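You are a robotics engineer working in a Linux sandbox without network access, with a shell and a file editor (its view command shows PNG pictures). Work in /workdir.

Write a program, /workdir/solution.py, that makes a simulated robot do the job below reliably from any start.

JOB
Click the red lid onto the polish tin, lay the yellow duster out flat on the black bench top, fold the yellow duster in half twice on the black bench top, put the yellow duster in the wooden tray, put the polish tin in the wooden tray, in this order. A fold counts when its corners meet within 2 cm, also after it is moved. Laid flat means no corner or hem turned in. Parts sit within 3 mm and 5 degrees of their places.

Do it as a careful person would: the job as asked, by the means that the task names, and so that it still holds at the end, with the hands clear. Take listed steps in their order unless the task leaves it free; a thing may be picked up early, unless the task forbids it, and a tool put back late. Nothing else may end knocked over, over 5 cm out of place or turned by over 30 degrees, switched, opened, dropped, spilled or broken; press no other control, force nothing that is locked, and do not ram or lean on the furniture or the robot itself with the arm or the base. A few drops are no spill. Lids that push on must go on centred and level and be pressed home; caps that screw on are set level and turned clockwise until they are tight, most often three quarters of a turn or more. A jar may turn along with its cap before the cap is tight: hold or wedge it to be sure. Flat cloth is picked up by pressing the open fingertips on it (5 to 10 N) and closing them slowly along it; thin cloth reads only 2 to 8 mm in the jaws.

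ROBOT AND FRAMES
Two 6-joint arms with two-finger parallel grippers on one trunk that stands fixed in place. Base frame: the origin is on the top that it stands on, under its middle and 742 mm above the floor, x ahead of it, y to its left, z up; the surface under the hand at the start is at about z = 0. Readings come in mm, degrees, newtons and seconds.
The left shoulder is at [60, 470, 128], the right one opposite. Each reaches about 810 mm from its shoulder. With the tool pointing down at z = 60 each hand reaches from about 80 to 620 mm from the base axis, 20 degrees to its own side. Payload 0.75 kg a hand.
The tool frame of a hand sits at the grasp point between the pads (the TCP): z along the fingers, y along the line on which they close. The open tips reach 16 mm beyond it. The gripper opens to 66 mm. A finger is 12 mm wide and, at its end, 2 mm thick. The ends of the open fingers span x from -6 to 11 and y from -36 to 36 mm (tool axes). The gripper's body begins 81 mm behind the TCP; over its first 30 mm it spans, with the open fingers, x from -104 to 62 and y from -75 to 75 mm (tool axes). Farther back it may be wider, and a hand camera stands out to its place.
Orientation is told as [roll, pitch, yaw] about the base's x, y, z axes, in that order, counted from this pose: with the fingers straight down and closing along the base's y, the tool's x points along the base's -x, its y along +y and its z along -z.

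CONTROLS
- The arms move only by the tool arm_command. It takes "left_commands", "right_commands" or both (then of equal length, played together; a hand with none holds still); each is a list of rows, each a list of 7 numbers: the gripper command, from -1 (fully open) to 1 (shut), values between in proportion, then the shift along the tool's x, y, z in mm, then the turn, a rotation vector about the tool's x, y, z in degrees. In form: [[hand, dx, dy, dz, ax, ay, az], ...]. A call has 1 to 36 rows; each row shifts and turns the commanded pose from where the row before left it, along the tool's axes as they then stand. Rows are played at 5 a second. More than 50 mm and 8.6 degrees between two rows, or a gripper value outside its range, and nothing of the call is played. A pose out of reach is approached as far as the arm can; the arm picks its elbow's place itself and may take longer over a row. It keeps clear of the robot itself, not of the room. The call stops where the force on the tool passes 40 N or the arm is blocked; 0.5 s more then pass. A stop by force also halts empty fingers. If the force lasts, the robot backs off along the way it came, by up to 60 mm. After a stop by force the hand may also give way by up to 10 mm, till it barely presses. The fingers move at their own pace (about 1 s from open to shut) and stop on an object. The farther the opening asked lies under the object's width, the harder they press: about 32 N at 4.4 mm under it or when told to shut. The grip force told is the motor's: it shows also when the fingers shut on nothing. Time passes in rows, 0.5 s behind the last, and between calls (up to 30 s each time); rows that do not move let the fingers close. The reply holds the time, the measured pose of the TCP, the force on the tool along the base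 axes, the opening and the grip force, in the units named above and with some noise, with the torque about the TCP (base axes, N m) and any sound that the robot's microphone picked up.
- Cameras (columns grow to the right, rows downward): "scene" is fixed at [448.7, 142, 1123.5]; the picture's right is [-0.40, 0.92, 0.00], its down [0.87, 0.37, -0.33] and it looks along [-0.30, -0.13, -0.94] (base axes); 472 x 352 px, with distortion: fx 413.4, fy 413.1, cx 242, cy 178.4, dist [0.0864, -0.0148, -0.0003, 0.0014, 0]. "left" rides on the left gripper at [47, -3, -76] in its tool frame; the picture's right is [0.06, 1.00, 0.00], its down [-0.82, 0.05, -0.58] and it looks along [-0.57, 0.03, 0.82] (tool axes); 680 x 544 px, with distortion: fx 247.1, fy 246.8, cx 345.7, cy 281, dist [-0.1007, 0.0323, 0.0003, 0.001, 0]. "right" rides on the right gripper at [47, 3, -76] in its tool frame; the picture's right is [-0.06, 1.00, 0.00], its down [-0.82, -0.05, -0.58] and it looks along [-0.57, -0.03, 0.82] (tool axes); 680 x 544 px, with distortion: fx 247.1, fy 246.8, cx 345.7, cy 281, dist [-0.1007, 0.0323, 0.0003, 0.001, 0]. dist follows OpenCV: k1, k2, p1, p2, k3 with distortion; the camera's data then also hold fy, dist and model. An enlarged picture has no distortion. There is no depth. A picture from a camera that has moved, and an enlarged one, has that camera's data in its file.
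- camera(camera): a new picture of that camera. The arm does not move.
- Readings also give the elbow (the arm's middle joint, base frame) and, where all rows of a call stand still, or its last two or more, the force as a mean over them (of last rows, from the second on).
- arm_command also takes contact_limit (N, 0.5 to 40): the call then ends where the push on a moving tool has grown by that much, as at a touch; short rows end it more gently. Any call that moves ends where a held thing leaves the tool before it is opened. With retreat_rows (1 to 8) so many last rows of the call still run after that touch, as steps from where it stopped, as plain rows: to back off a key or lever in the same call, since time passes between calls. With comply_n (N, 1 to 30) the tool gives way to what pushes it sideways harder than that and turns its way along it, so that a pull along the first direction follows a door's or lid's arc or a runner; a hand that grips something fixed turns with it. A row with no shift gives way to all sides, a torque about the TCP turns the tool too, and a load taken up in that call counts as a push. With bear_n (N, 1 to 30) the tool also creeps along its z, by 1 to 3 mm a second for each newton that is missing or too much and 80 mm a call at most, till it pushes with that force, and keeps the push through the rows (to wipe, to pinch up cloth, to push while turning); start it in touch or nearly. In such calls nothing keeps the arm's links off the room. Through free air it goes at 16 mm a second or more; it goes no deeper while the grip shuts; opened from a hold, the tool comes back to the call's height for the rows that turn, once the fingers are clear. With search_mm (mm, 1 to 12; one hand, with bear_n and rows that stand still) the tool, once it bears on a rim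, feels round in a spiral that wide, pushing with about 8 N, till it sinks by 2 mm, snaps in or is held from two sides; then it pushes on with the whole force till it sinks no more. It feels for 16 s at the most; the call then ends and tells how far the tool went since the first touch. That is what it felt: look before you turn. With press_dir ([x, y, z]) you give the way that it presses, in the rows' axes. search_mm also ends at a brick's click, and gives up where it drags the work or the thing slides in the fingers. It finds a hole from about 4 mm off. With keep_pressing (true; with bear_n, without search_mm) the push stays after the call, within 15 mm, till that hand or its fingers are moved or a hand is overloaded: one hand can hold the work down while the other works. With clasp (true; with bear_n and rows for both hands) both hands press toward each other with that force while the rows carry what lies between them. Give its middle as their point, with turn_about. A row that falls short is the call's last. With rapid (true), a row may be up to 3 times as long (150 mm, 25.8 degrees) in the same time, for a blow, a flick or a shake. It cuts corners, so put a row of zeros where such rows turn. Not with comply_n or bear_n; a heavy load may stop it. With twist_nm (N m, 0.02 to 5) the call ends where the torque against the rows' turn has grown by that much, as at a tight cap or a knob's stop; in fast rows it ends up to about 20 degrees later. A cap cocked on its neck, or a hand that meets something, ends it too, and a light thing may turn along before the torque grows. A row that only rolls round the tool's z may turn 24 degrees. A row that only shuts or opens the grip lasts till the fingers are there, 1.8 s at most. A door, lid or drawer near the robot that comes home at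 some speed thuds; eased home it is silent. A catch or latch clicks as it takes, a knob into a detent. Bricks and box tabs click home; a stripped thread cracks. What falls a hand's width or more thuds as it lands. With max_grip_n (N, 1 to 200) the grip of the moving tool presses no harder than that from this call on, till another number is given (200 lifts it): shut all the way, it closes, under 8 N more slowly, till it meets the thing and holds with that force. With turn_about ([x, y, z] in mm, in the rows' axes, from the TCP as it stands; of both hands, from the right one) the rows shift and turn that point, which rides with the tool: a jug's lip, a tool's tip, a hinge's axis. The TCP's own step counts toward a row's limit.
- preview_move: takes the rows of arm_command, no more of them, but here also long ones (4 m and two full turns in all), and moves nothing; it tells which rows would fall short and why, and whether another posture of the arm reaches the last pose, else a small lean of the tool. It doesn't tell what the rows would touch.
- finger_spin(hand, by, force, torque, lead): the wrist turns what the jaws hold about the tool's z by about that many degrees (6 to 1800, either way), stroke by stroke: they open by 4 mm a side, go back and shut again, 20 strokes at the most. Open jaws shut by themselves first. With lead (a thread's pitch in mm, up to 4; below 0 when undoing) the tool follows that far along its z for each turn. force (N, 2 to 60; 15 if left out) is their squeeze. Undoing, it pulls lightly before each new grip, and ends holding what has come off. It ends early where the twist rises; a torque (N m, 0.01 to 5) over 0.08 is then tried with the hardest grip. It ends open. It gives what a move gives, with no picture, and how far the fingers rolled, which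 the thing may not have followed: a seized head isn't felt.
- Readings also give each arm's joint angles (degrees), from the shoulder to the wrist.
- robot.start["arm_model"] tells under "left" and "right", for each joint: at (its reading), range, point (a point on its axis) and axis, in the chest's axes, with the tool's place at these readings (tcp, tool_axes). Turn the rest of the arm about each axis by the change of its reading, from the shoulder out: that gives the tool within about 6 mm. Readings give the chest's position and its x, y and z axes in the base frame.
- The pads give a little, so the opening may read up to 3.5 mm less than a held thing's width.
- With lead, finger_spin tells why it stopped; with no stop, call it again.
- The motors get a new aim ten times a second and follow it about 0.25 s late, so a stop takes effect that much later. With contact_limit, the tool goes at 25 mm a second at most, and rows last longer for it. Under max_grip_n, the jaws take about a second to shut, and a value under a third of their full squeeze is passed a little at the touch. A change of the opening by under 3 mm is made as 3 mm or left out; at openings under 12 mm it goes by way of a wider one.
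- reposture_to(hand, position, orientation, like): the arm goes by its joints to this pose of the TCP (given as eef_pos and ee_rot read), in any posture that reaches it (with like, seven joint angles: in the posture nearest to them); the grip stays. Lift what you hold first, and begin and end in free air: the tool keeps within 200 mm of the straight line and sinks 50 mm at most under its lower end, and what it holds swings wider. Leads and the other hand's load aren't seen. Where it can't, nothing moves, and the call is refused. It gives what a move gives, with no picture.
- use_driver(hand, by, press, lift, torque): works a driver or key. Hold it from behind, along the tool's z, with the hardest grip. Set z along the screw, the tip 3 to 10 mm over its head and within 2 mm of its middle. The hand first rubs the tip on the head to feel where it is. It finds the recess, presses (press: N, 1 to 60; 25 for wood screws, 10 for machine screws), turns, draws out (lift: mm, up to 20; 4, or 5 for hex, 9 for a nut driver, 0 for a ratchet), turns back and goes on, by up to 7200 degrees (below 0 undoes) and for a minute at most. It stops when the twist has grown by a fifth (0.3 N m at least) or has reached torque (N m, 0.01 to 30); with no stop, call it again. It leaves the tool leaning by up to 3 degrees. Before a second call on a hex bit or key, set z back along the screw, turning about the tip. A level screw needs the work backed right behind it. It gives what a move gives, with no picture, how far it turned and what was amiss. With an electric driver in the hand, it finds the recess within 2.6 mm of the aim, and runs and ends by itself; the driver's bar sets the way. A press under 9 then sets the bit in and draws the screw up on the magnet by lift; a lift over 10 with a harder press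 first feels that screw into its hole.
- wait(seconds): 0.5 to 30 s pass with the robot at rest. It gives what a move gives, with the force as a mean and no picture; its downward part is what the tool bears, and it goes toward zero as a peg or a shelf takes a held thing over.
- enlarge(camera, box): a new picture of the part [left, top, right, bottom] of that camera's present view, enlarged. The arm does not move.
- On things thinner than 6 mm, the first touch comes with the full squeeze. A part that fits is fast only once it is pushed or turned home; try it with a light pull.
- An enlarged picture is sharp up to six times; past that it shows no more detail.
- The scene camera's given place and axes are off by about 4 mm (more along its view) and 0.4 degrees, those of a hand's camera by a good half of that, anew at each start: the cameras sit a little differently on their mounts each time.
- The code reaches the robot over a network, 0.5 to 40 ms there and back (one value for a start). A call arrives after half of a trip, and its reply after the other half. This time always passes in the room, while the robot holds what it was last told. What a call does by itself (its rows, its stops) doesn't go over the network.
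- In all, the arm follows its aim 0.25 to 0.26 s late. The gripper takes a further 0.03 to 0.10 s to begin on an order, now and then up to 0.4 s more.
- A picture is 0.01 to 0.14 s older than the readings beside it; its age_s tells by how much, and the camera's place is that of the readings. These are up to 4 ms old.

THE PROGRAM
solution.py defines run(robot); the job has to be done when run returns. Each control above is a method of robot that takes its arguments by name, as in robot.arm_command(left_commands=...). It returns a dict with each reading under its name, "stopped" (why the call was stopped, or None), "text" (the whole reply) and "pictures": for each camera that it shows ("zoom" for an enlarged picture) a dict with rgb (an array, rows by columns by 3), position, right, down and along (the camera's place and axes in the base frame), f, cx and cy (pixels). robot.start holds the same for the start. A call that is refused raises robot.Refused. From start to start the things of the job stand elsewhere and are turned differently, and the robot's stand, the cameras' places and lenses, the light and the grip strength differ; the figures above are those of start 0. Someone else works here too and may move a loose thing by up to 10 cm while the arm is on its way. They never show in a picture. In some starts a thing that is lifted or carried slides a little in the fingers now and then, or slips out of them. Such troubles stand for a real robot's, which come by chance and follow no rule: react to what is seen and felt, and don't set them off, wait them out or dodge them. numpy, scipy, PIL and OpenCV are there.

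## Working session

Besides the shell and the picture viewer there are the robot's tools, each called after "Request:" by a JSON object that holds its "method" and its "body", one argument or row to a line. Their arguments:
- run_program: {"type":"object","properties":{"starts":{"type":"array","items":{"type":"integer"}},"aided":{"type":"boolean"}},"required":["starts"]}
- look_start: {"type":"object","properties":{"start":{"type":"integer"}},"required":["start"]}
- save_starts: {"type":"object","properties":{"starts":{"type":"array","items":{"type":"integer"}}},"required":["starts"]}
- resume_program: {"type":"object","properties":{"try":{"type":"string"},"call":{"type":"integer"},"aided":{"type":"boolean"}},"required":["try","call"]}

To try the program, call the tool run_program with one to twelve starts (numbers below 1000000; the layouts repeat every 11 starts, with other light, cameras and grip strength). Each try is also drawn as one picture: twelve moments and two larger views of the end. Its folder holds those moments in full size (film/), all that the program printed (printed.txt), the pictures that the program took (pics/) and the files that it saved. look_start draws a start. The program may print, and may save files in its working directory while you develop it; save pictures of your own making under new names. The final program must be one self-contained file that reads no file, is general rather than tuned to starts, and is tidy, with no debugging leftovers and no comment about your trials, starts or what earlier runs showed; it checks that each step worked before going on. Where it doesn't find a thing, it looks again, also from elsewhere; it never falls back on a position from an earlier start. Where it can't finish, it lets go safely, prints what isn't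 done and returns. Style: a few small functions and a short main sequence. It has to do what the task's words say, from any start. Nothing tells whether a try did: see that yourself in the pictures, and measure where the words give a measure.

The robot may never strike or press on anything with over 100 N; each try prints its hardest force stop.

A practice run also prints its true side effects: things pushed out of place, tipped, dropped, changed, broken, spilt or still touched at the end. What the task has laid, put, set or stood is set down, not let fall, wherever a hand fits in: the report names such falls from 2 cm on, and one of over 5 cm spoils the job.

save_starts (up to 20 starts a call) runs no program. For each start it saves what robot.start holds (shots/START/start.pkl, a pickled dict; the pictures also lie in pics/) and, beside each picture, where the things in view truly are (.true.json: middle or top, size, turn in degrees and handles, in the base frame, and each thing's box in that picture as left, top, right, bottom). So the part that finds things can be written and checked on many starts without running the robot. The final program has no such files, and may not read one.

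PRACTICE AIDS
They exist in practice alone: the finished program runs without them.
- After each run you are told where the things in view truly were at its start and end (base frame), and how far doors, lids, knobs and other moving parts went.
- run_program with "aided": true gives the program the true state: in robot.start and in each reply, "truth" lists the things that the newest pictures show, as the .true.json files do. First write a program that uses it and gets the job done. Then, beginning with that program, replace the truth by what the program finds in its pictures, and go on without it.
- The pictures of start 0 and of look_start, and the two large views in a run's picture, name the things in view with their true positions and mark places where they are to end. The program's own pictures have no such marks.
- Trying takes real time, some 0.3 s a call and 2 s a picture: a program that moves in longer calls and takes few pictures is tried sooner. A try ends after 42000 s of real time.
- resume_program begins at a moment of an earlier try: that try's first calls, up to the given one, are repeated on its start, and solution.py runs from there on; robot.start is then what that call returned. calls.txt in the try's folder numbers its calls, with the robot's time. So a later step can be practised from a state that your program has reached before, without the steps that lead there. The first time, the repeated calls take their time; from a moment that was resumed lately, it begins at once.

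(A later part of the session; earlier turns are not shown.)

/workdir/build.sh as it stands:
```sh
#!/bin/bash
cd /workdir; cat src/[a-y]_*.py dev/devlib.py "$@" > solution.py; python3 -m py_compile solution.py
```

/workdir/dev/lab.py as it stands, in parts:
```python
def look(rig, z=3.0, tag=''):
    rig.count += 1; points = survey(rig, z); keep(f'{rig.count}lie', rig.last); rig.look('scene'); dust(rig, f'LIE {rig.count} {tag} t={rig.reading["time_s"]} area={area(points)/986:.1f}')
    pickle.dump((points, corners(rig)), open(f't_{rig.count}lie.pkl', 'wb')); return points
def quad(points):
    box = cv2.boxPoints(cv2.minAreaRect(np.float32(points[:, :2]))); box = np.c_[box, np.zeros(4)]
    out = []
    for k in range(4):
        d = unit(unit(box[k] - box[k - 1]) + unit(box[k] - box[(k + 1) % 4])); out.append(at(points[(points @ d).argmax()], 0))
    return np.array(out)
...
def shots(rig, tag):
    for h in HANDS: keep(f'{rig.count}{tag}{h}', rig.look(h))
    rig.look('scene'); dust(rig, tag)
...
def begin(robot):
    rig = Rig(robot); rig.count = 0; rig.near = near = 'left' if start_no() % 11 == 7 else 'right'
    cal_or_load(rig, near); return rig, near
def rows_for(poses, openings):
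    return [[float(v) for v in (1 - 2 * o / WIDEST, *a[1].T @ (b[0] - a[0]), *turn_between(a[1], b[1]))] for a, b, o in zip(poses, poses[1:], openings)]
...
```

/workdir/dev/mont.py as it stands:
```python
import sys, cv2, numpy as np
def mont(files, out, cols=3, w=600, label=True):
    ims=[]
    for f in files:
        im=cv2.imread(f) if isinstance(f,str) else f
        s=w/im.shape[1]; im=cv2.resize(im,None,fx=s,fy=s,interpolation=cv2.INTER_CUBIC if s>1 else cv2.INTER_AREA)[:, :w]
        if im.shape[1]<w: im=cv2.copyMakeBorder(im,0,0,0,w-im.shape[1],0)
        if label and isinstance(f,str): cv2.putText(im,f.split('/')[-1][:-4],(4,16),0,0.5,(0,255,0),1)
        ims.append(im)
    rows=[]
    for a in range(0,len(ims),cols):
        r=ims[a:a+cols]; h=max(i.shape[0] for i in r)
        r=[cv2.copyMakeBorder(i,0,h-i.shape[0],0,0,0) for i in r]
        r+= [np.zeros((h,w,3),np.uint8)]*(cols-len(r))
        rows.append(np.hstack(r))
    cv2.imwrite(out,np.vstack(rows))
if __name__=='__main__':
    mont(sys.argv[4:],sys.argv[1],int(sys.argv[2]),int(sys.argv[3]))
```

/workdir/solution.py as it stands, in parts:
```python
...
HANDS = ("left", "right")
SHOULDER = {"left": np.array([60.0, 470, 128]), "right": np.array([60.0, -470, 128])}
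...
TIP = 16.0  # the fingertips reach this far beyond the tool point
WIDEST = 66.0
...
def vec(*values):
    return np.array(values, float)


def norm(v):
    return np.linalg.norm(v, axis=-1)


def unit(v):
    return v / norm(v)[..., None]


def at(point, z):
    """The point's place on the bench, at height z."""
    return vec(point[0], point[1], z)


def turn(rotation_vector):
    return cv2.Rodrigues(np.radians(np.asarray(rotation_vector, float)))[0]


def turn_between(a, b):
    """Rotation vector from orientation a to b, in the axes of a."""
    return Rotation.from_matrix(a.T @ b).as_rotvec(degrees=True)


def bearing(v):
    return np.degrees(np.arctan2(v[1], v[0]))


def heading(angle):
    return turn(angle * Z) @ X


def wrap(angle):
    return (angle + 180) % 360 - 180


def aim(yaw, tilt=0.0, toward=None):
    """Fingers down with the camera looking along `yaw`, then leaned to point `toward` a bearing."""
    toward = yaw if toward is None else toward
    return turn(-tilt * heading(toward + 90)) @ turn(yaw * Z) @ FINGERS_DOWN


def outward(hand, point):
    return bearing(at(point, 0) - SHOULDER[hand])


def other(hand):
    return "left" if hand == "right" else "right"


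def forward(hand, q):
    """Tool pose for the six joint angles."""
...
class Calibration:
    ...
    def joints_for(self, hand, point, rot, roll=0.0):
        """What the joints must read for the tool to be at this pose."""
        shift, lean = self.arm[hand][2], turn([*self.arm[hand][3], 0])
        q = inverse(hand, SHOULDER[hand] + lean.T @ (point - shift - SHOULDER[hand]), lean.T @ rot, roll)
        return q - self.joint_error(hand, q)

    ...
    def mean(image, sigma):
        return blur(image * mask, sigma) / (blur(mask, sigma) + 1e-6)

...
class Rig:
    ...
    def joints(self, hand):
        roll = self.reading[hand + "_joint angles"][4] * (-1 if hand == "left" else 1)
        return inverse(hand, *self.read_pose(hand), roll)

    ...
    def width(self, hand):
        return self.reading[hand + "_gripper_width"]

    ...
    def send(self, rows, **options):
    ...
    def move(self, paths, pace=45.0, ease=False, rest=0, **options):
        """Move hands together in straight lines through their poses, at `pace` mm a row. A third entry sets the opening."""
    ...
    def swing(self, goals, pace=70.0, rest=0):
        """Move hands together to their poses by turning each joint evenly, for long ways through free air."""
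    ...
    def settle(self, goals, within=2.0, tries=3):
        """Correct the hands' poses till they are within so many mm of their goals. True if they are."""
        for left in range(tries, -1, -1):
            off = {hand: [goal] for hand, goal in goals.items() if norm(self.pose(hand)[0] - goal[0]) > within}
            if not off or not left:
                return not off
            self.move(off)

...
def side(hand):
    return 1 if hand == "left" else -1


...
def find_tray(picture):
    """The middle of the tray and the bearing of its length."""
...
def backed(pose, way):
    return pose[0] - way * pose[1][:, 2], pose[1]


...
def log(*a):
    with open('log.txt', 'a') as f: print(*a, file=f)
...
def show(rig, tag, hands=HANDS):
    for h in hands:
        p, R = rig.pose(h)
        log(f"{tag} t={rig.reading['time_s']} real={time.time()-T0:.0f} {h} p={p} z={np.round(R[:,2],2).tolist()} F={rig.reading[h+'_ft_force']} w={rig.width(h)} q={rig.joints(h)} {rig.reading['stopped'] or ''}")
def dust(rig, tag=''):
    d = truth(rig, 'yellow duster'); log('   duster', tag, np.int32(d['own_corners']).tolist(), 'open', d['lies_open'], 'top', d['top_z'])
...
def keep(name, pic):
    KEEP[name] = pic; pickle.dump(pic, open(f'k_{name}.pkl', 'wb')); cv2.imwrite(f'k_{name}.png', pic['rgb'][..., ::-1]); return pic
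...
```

```bash
cd /workdir; for r in 022 023; do cut -c1-200 runs/${r}_start6/log.txt | grep -v -E "^(hang|laid|slide[0-9])"; done; python3 dev/mont.py v/a.png 6 330 $(for r in 022 023; do R=runs/${r}_start6; echo $R/k_1{hangleft,hangright,laidleft,laidright}.png $R/k_2lie.png $R/k_2shutleft.png $R/k_2slide?.png $R/k_3lie.png $R/k_1shutright.png; done)
```

```text
variant 0
   duster LIE 1  t=326.5 area=48.4 [[66, -170, 4], [71, -176, 4], [385, -154, 18], [381, -157, 9]] open 0.49 top 24.0
fold2 [227.4 -91.5   0. ] 123.72097730119182 -86.98619420505153
reach [[True, True, True, True, True, True, True, True, True, True], [True, True, True, True, True, True, True, True, True, True]] [273, 327]
   pinched left [-0.9 -0.7  8.6] -> [  0.6 -13.6   6.8] turn [-0.5 -2.2  0.1] 7.9 [-3.6, 4.9, 22.3] None 342.5
   pinched right [0.5 2.8 6.5] -> [-3.3 11.2  6.2] turn [-0.1 -1.5 -0.4] 6.9 [-6.1, -5.5, 23.7] None 342.5
   duster shut [[91, -170, 3], [97, -174, 3], [352, -167, 9], [355, -162, 7]] open 0.4 top 37.0
   lifted [4.3, 2.7]
   duster hang [[130, -202, 5], [155, -206, 3], [321, -184, 14], [330, -176, 8]] open 0.33 top 99.0
   duster laid [[183, -196, 3], [203, -190, 4], [211, -189, 1], [198, -187, 1]] open 0.25 top 28.0
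   duster LIE 2  t=356.5 area=25.6 [[194, -200, 3], [214, -194, 4], [233, -194, 1], [210, -192, 1]] open 0.27 top 29.0
   pinched left [-0.4 -3.6  9.6] -> [  1.9 -13.2   4. ] turn [1.2 0.4 0.1] 7.6 [-1.5, 2.8, 17.6] None 367.9
   duster shut [[179, -185, 3], [199, -181, 3], [220, -184, 1], [196, -179, 1]] open 0.24 top 36.0
   lifted [6.1]
slide [207.6 -42.1   0. ] [132.9 107.    0. ]
   duster  [[53, 4, 2], [71, -3, 2], [103, -33, 1], [77, -18, 1]] open 0.21 top 103.0
   duster  [[35, 73, 18], [53, 67, 12], [82, 40, 1], [59, 56, 1]] open 0.22 top 105.0
   duster  [[35, 125, 16], [52, 114, 18], [81, 89, 34], [57, 106, 29]] open 0.24 top 60.0
   duster  [[31, 180, 11], [47, 171, 9], [77, 134, 7], [52, 157, 7]] open 0.25 top 54.0
   duster LIE 3  t=381.8 area=27.4 [[30, 180, 12], [47, 170, 9], [77, 134, 7], [52, 157, 7]] open 0.28 top 41.0
variant 1
   duster LIE 1  t=326.4 area=48.4 [[66, -170, 4], [71, -176, 4], [385, -154, 18], [381, -157, 9]] open 0.49 top 24.0
fold2 [227.4 -91.5   0. ] 123.72097730119182 -86.98619420505153
reach [[True, True, True, True, True, True, True, True, True, True], [True, True, True, True, True, True, True, True, True, True]] [218, 242]
   pinched left [-1.2  0.1  7.9] -> [  0.8 -13.8   6.7] turn [-0.5 -2.3  0.4] 3.1 [-3.0, 4.9, 22.7] None 342.5
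   pinched right [0.7 3.3 6.4] -> [-4.6 12.6  6.2] turn [-0.1 -1.6 -0.6] 7.0 [-5.7, -3.0, 24.5] None 342.5
   duster shut [[91, -171, 3], [98, -175, 3], [352, -166, 10], [355, -161, 7]] open 0.38 top 32.0
   lifted [2.9, 2.5]
   duster hang [[106, -83, 4], [101, -150, 33], [139, -139, 35], [170, -65, 8]] open 0.13 top 181.0
   duster laid [[131, -55, 9], [175, -148, 1], [185, -126, 1], [212, -70, 1]] open 0.26 top 38.0
   duster LIE 2  t=357.0 area=27.1 [[134, -45, 9], [170, -139, 1], [183, -118, 1], [215, -64, 1]] open 0.29 top 38.0
   pinched left [-0.3 -1.2  3.9] -> [ 1.7 -7.   3.7] turn [ 0.  -0.   0.2] 8.5 [-1.9, 2.6, 17.5] None 366.4
   duster shut [[135, -23, 7], [168, -118, 1], [182, -102, 1], [218, -50, 1]] open 0.26 top 42.0
   lifted [3.4]
slide [260.6  14.6   0. ] [132.9 107.    0. ]
   duster  [[60, -11, 8], [140, -64, 1], [145, -39, 1], [140, 24, 1]] open 0.25 top 79.0
   duster  [[47, 51, 2], [96, 3, 1], [119, 20, 1], [112, 74, 4]] open 0.24 top 85.0
   duster  [[38, 103, 33], [92, 66, 12], [110, 82, 13], [92, 108, 14]] open 0.25 top 56.0
   duster  [[35, 157, 11], [84, 117, 7], [106, 128, 7], [90, 167, 9]] open 0.27 top 51.0
   duster LIE 3  t=380.2 area=28.0 [[35, 157, 11], [84, 118, 7], [106, 128, 7], [90, 167, 9]] open 0.28 top 36.0
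```

View /workdir/v/a.png

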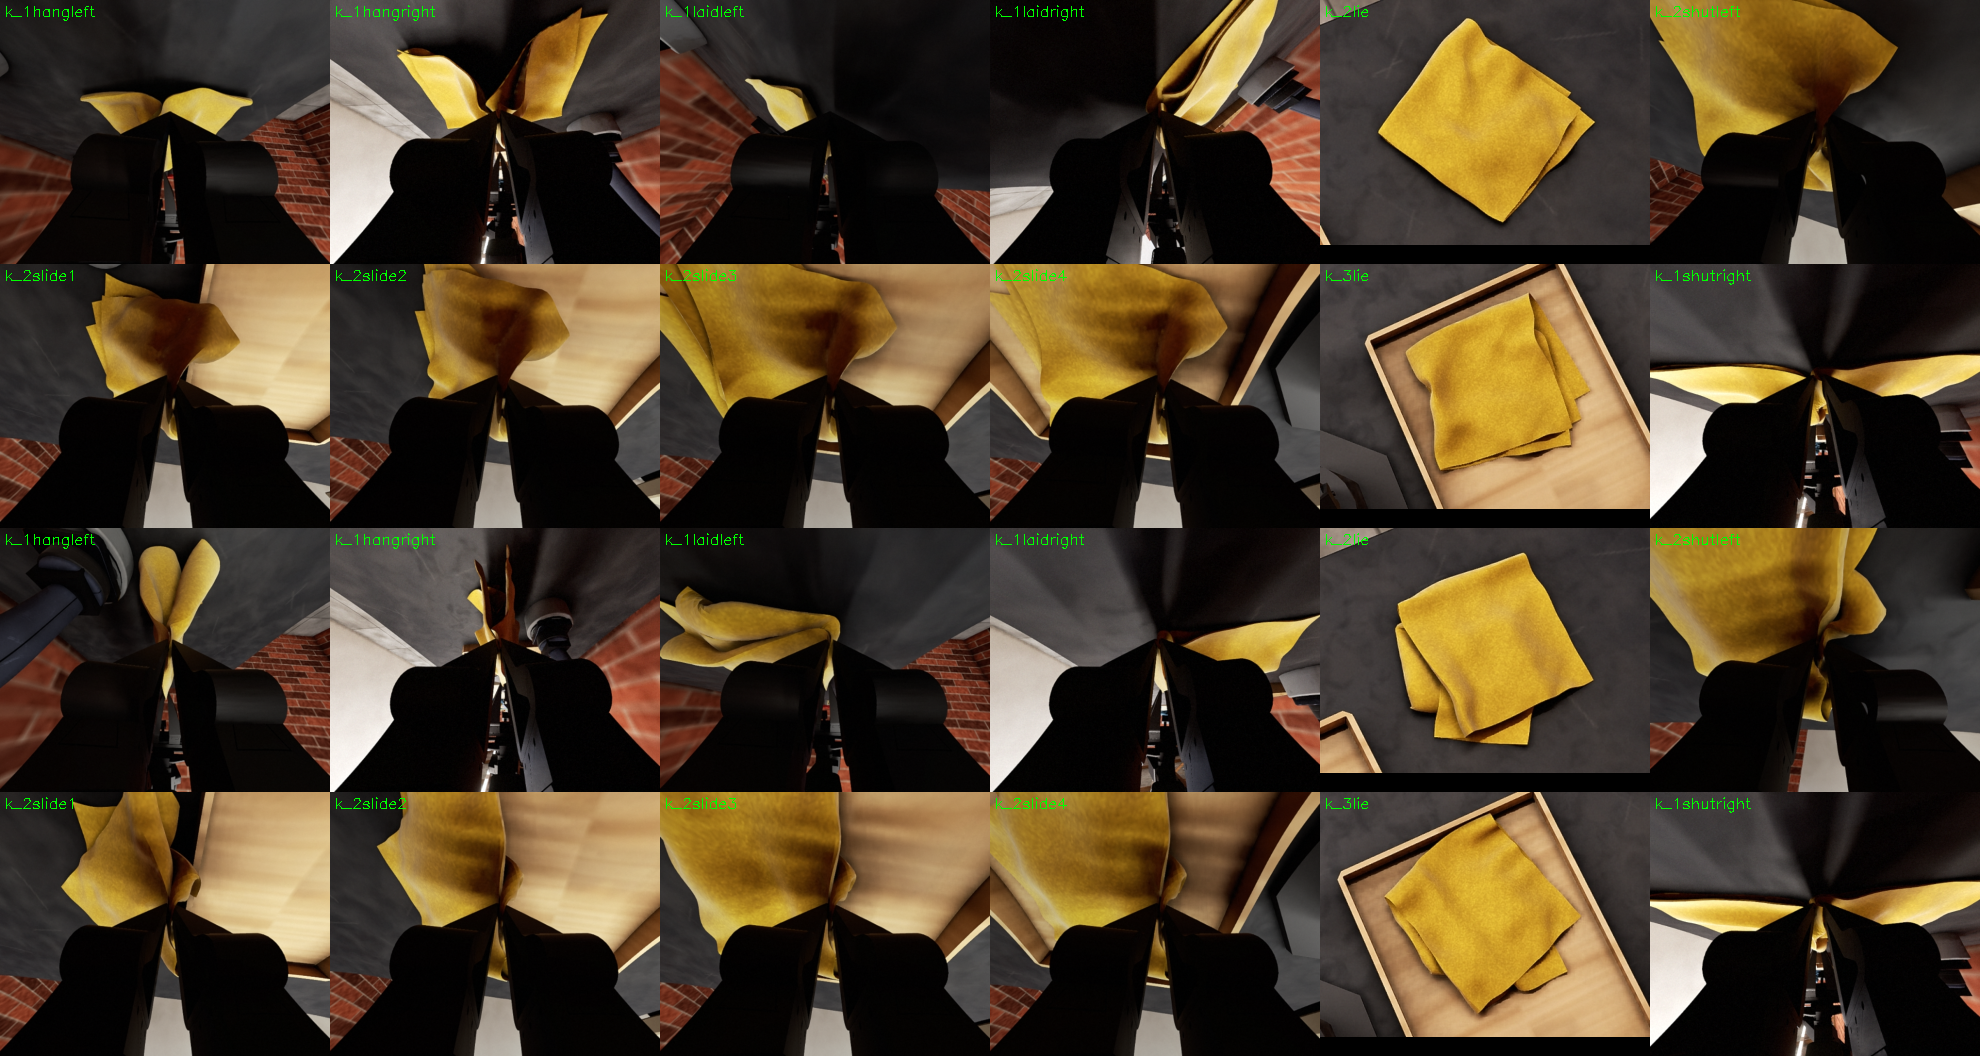

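```bash
cd /workdir && cat > dev/e14.py <<'E'
def tipped(tip, rot): return tip - TIP * rot[:, 2], rot
def tip_of(rig, hand): p, R = rig.pose(hand); return p + TIP * R[:, 2]
def yielding(hand, pose, force):
    """shift of the fingertips and turn of the tool under an upward force"""
    reach = norm((pose[0] - 184 * pose[1][:, 2] - SHOULDER[hand])[:2]) / 500; out, lean = heading(outward(hand, pose[0])), at(pose[1][:, 2], 0)
    return force * (0.4 * reach ** 2 * out + 0.75 * lean), force * np.cross(0.14 * reach ** 2 * out + 0.14 * lean, Z)
def nip(rig, poses, opening, force, ff=1.0):
    rig.swing({hand: (*backed(pose, 90), opening) for hand, pose in poses.items()})
    rig.move({hand: [backed(pose, 40), (pose[0] + 14 * Z, pose[1])] for hand, pose in poses.items()}, pace=20, ease=True)
    rig.settle({hand: (pose[0] + 13 * Z, pose[1]) for hand, pose in poses.items()}, 2.0)
    rig.move({hand: [(pose[0] + 3 * Z, pose[1])] for hand, pose in poses.items()}, pace=8)
    rows = {}
    for hand, pose in poses.items():
        shift, twist = yielding(hand, pose, force); g = 1 - 2 * opening / WIDEST
        path = [tipped(pose[0] + TIP * pose[1][:, 2] - k * ff * shift, turn(-k * twist) @ pose[1]) for k in (0, 0, 0.2, 0.45, 0.7, 0.9, 1, 1, 1)]
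        rows[hand] = rows_for(path, [opening] * 7 + [0])
    a = {hand: rig.pose(hand)[0] - pose[0] for hand, pose in poses.items()}
    down = -np.mean([pose[1][2] for pose in poses.values()], 0)
    rig.send(rows, bear_n=force, press_dir=[float(v) for v in down])
    for hand, pose in poses.items():
        rig.command[hand], rig.opening[hand] = rig.joints(hand), 0
        log('   pinched', hand, a[hand], '->', rig.pose(hand)[0] - pose[0], 'turn', turn_between(pose[1], rig.pose(hand)[1]), rig.width(hand), rig.reading[hand + '_ft_force'], rig.reading['stopped'], rig.reading['time_s'])
        keep(f'{rig.count}shut{hand}', rig.look(hand))
    dust(rig, 'shut'); tips = {hand: tip_of(rig, hand) for hand in poses}
    rig.move({hand: [tipped(at(tips[hand], 25), pose[1])] for hand, pose in poses.items()}, pace=10, rest=1); log('   lifted', [rig.width(hand) for hand in poses], [tip_of(rig, h) - tips[h] for h in poses])
    return tips
def fold2(rig, near, points, insets, opening, force, lean, tilt, end, shift, slack):
    far, s = other(near), side(near)
    Q = quad(points); Q = Q[np.argsort(Q[:, 1] * s)]; a, b = sorted(Q[2:], key=lambda c: c[0]); along = unit(b - a); line = np.cross(Z, along); line *= np.sign(line[1] * s)
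    mid = Q.mean(0) + shift * along; row = (points[abs((points - mid) @ along) < 36] - mid) @ line
    lo, hi = np.median(row[row < 0]) - 2 + insets[0], np.median(row[row > 0]) + 2 - insets[1]
    mid, span, b0 = mid + (lo + hi) / 2 * line, hi - lo, bearing(line); tw = wrap(90 * s - b0); way = X; hang = end - 190 * way
    log('fold2', mid, span, b0)
    tips = nip(rig, {hand: tipped(mid + sign * span / 2 * line, aim(b0 + 90 + 90 * sign, lean)) for hand, sign in ((near, 1), (far, -1))}, opening, force)
    span = min(span, norm(tips[near] - tips[far])) - slack; log('span', span)
    path = [(at(mid, 90), 0, 0), (at(mid, 170), 0, 0), (at((mid + hang) / 2, 170), tw / 2, 0), (at(hang, 170), tw, 0)]
    path += [(at(hang + d * way, z), tw, k * tilt) for d, z, k in ((5, 148, 0), (55, 122, 0.2), (115, 70, 0.6), (170, 28, 1), (190, 17, 1), (198, 18, 0.6), (206, 18, 0.2), (212, 40, 0), (212, 90, 0))]
    poses = {hand: [tipped(m + sign * span / 2 * heading(b0 + t), turn(-ti * heading(bearing(-way) + 90)) @ aim(b0 + t + 90 + 90 * sign, lean)) for m, t, ti in path] for hand, sign in ((near, 1), (far, -1))}
    rig.move({h: poses[h][:4] for h in HANDS}, pace=28, rest=3); show(rig, 'hang'); shots(rig, 'hang')
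    rig.move({h: poses[h][4:9] for h in HANDS}, pace=22); show(rig, 'laid'); shots(rig, 'laid')
    rig.move({h: [(*p, o) for p, o in zip(poses[h][9:], (30, 56, 56, 56))] for h in HANDS}, pace=14)
    return True
def steer(rig, hand, start, goal, yaw, twist, force=5):
    pose = tipped(at(start, 4), aim(yaw)); rig.swing({hand: (*backed(pose, 70), WIDEST)}); rig.move({hand: [backed(pose, 8)]}, pace=20, ease=True); rig.move({hand: [pose]}, pace=8)
    n = int(max(abs(twist) / 7, norm(goal - start) / 12)) + 1
    path = [tipped(at(start + k * (goal - start), 4), aim(yaw + k * twist)) for k in [0] * 3 + list(np.linspace(0, 1, n + 1)) + [1]]
    path = [forward(hand, rig.calibration.joints_for(hand, *p)) for p in path]
    rig.send({hand: rows_for(path, [WIDEST] * len(path))}, bear_n=force); rig.command[hand] = rig.joints(hand); show(rig, 'steered', [hand])
    rig.move({hand: [backed(rig.pose(hand), 60)]}, pace=20)
def slide_in(rig, near, points, tray, opening, force, height):
    far, s = other(near), side(near)
    Q = quad(points); a, b = sorted(Q, key=lambda c: c[1] * s)[:2]; along = unit(a - b); inward = np.cross(Z, along); inward *= np.sign(inward[1] * s)
    mid = Q.mean(0); edge = mid + ((points[abs((points - mid) @ along) < 12] - mid) @ inward).min() * inward
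    spot = at(edge + (opening / 2 - 12) * inward, 0); facing_ = bearing(inward)
    def pose(tip, b): return tipped(tip, aim(b - 90 * s, 5, b))
    nip(rig, {far: pose(spot, facing_)}, opening, force)
    way = heading(tray[1] + 90); way *= np.sign(-s * way[1]); length = np.cross(Z, way)
    rim = tray[0] - 113 * way + np.clip((spot - tray[0]) @ length, -55, 55) * length; b1 = facing_ + wrap(bearing(-way) - facing_)
    before = rim - 25 * way; log('slide', spot, rim)
    path = [pose(at(spot + 0.25 * (before - spot), 45), facing_), pose(at(before, height), b1)] + [pose(at(rim + d * way, z), b1) for d, z in ((45, height), (105, 26), (165, 21))]
    for k, p in enumerate(path):
        rig.move({far: [p]}, pace=18)
        if k: show(rig, f'slide{k}', [far]); keep(f'{rig.count}slide{k}', rig.look(far)); dust(rig)
    p, R = path[-1]; rig.move({far: [(p + 8 * way, R, 26), (p + 18 * way, R, 46), (p + 22 * way + 14 * Z, R), (p + 22 * way + 70 * Z, R)]}, pace=14); return True
def run(robot):
    rig, near = begin(robot); far, s = other(near), side(near)
    v = int(os.getcwd().split('/')[-1][:3]) % 2; log('variant', v)
    points = look(rig); tray = find_tray(rig.scene)
    fold2(rig, near, points, (18, 20), (56, 46)[v], 20, 32, 35, vec(300, 65 * s, 0), 0, 3)
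    Q = quad(look(rig, 6)); a, b = sorted(Q, key=lambda c: c[0])[2:]; faces = bearing((a + b) / 2 - Q.mean(0))
    way = heading(tray[1] + 90); way *= np.sign(-s * way[1]); length = np.cross(Z, way); twist = wrap(bearing(way) - faces)
    goal = tray[0] - (120 + 78 + 60) * way + np.clip((vec(200, 0, 0) - tray[0]) @ length, -55, 55) * length; log('steer', Q.mean(0), goal, twist)
    steer(rig, far, Q.mean(0), goal, outward(far, goal) - twist / 2, twist)
    slide_in(rig, near, look(rig, 6), tray, 50, 12, 60)
    look(rig, 10)
E
./build.sh dev/lab.py dev/e14.py; python3 - <<'E'
import runpy,numpy as np
S=runpy.run_path('/workdir/solution.py'); G=S['run'].__globals__; globals().update({k:v for k,v in G.items() if not k.startswith('__')})
print(yielding('left',tipped(vec(225,-30,0),aim(-87,32)),20), yielding('right',tipped(vec(230,-153,0),aim(93,32)),20))
sh,tw=yielding('left',tipped(vec(225,-30,0),aim(-87,32)),20); print(turn(tw)@aim(-87,32)[:,2]*100, aim(-87,32)[:,2]*100)
E
```

```text
(array([  2.3, -13.4,   0. ]), array([-3.4, -0.7,  0. ])) (array([ 0.8, 10.1,  0. ]), array([ 2.2, -0.3,  0. ]))
[  3.8 -57.9 -81.5] [  2.8 -52.9 -84.8]
```

```bash
cd /workdir && ls && ls dev src runs && wc -l src/*.py dev/*.py && cat build.sh
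```

```text
__pycache__
build.sh
dev
pics
runs
shots
solution.py
src
start0
v
dev:
ba.py
caltest.py
camerr.py
devlib.py
e1.py
e10.py
e11.py
e12.py
e13.py
e14.py
e2.py
e3.py
e4.py
e5.py
e6.py
e7.py
e8.py
e9.py
fake.py
fit.py
fr.py
lab.py
lib0.py
mont.py
o1.py
o2.py
o3.py
o4.py
o5.py
seq.py
t1.py

runs:
002_start1
003_start0
004_start0
005_start0
006_start0
006_start3
006_start7
007_start1
007_start10
007_start12
007_start16
007_start31
007_start5
008_start1
008_start10
008_start12
008_start16
008_start31
008_start5
009_start1
009_start10
009_start12
009_start16
009_start31
009_start5
010_start1
010_start10
010_start16
011_start0
011_start1
011_start10
011_start12
011_start2
011_start3
011_start4
011_start5
011_start6
011_start7
011_start8
011_start9
012_start6
013_start12
014_start6
015_start6
016_start6
017_start6
018_start6
019_start6
020_start6
021_start6
022_start6
023_start6

src:
a_geometry.py
b_calib.py
c_rig.py
d_setup.py
e_find.py
f_tin.py
g_cloth.py
   214 src/a_geometry.py
   124 src/b_calib.py
   129 src/c_rig.py
    47 src/d_setup.py
    93 src/e_find.py
   147 src/f_tin.py
   183 src/g_cloth.py
    96 dev/ba.py
    19 dev/caltest.py
    15 dev/camerr.py
    28 dev/devlib.py
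    26 dev/e1.py
    17 dev/e10.py
    10 dev/e11.py
    22 dev/e12.py
    26 dev/e13.py
    75 dev/e14.py
    21 dev/e2.py
    15 dev/e3.py
    41 dev/e4.py
    45 dev/e5.py
    30 dev/e6.py
    16 dev/e7.py
    43 dev/e8.py
    15 dev/e9.py
    29 dev/fake.py
    17 dev/fit.py
    14 dev/fr.py
   136 dev/lab.py
   108 dev/lib0.py
    18 dev/mont.py
    15 dev/o1.py
     9 dev/o2.py
    23 dev/o3.py
    20 dev/o4.py
    22 dev/o5.py
    19 dev/seq.py
    11 dev/t1.py
  1938 total
#!/bin/bash
cd /workdir; cat src/[a-y]_*.py dev/devlib.py "$@" > solution.py; python3 -m py_compile solution.py
```

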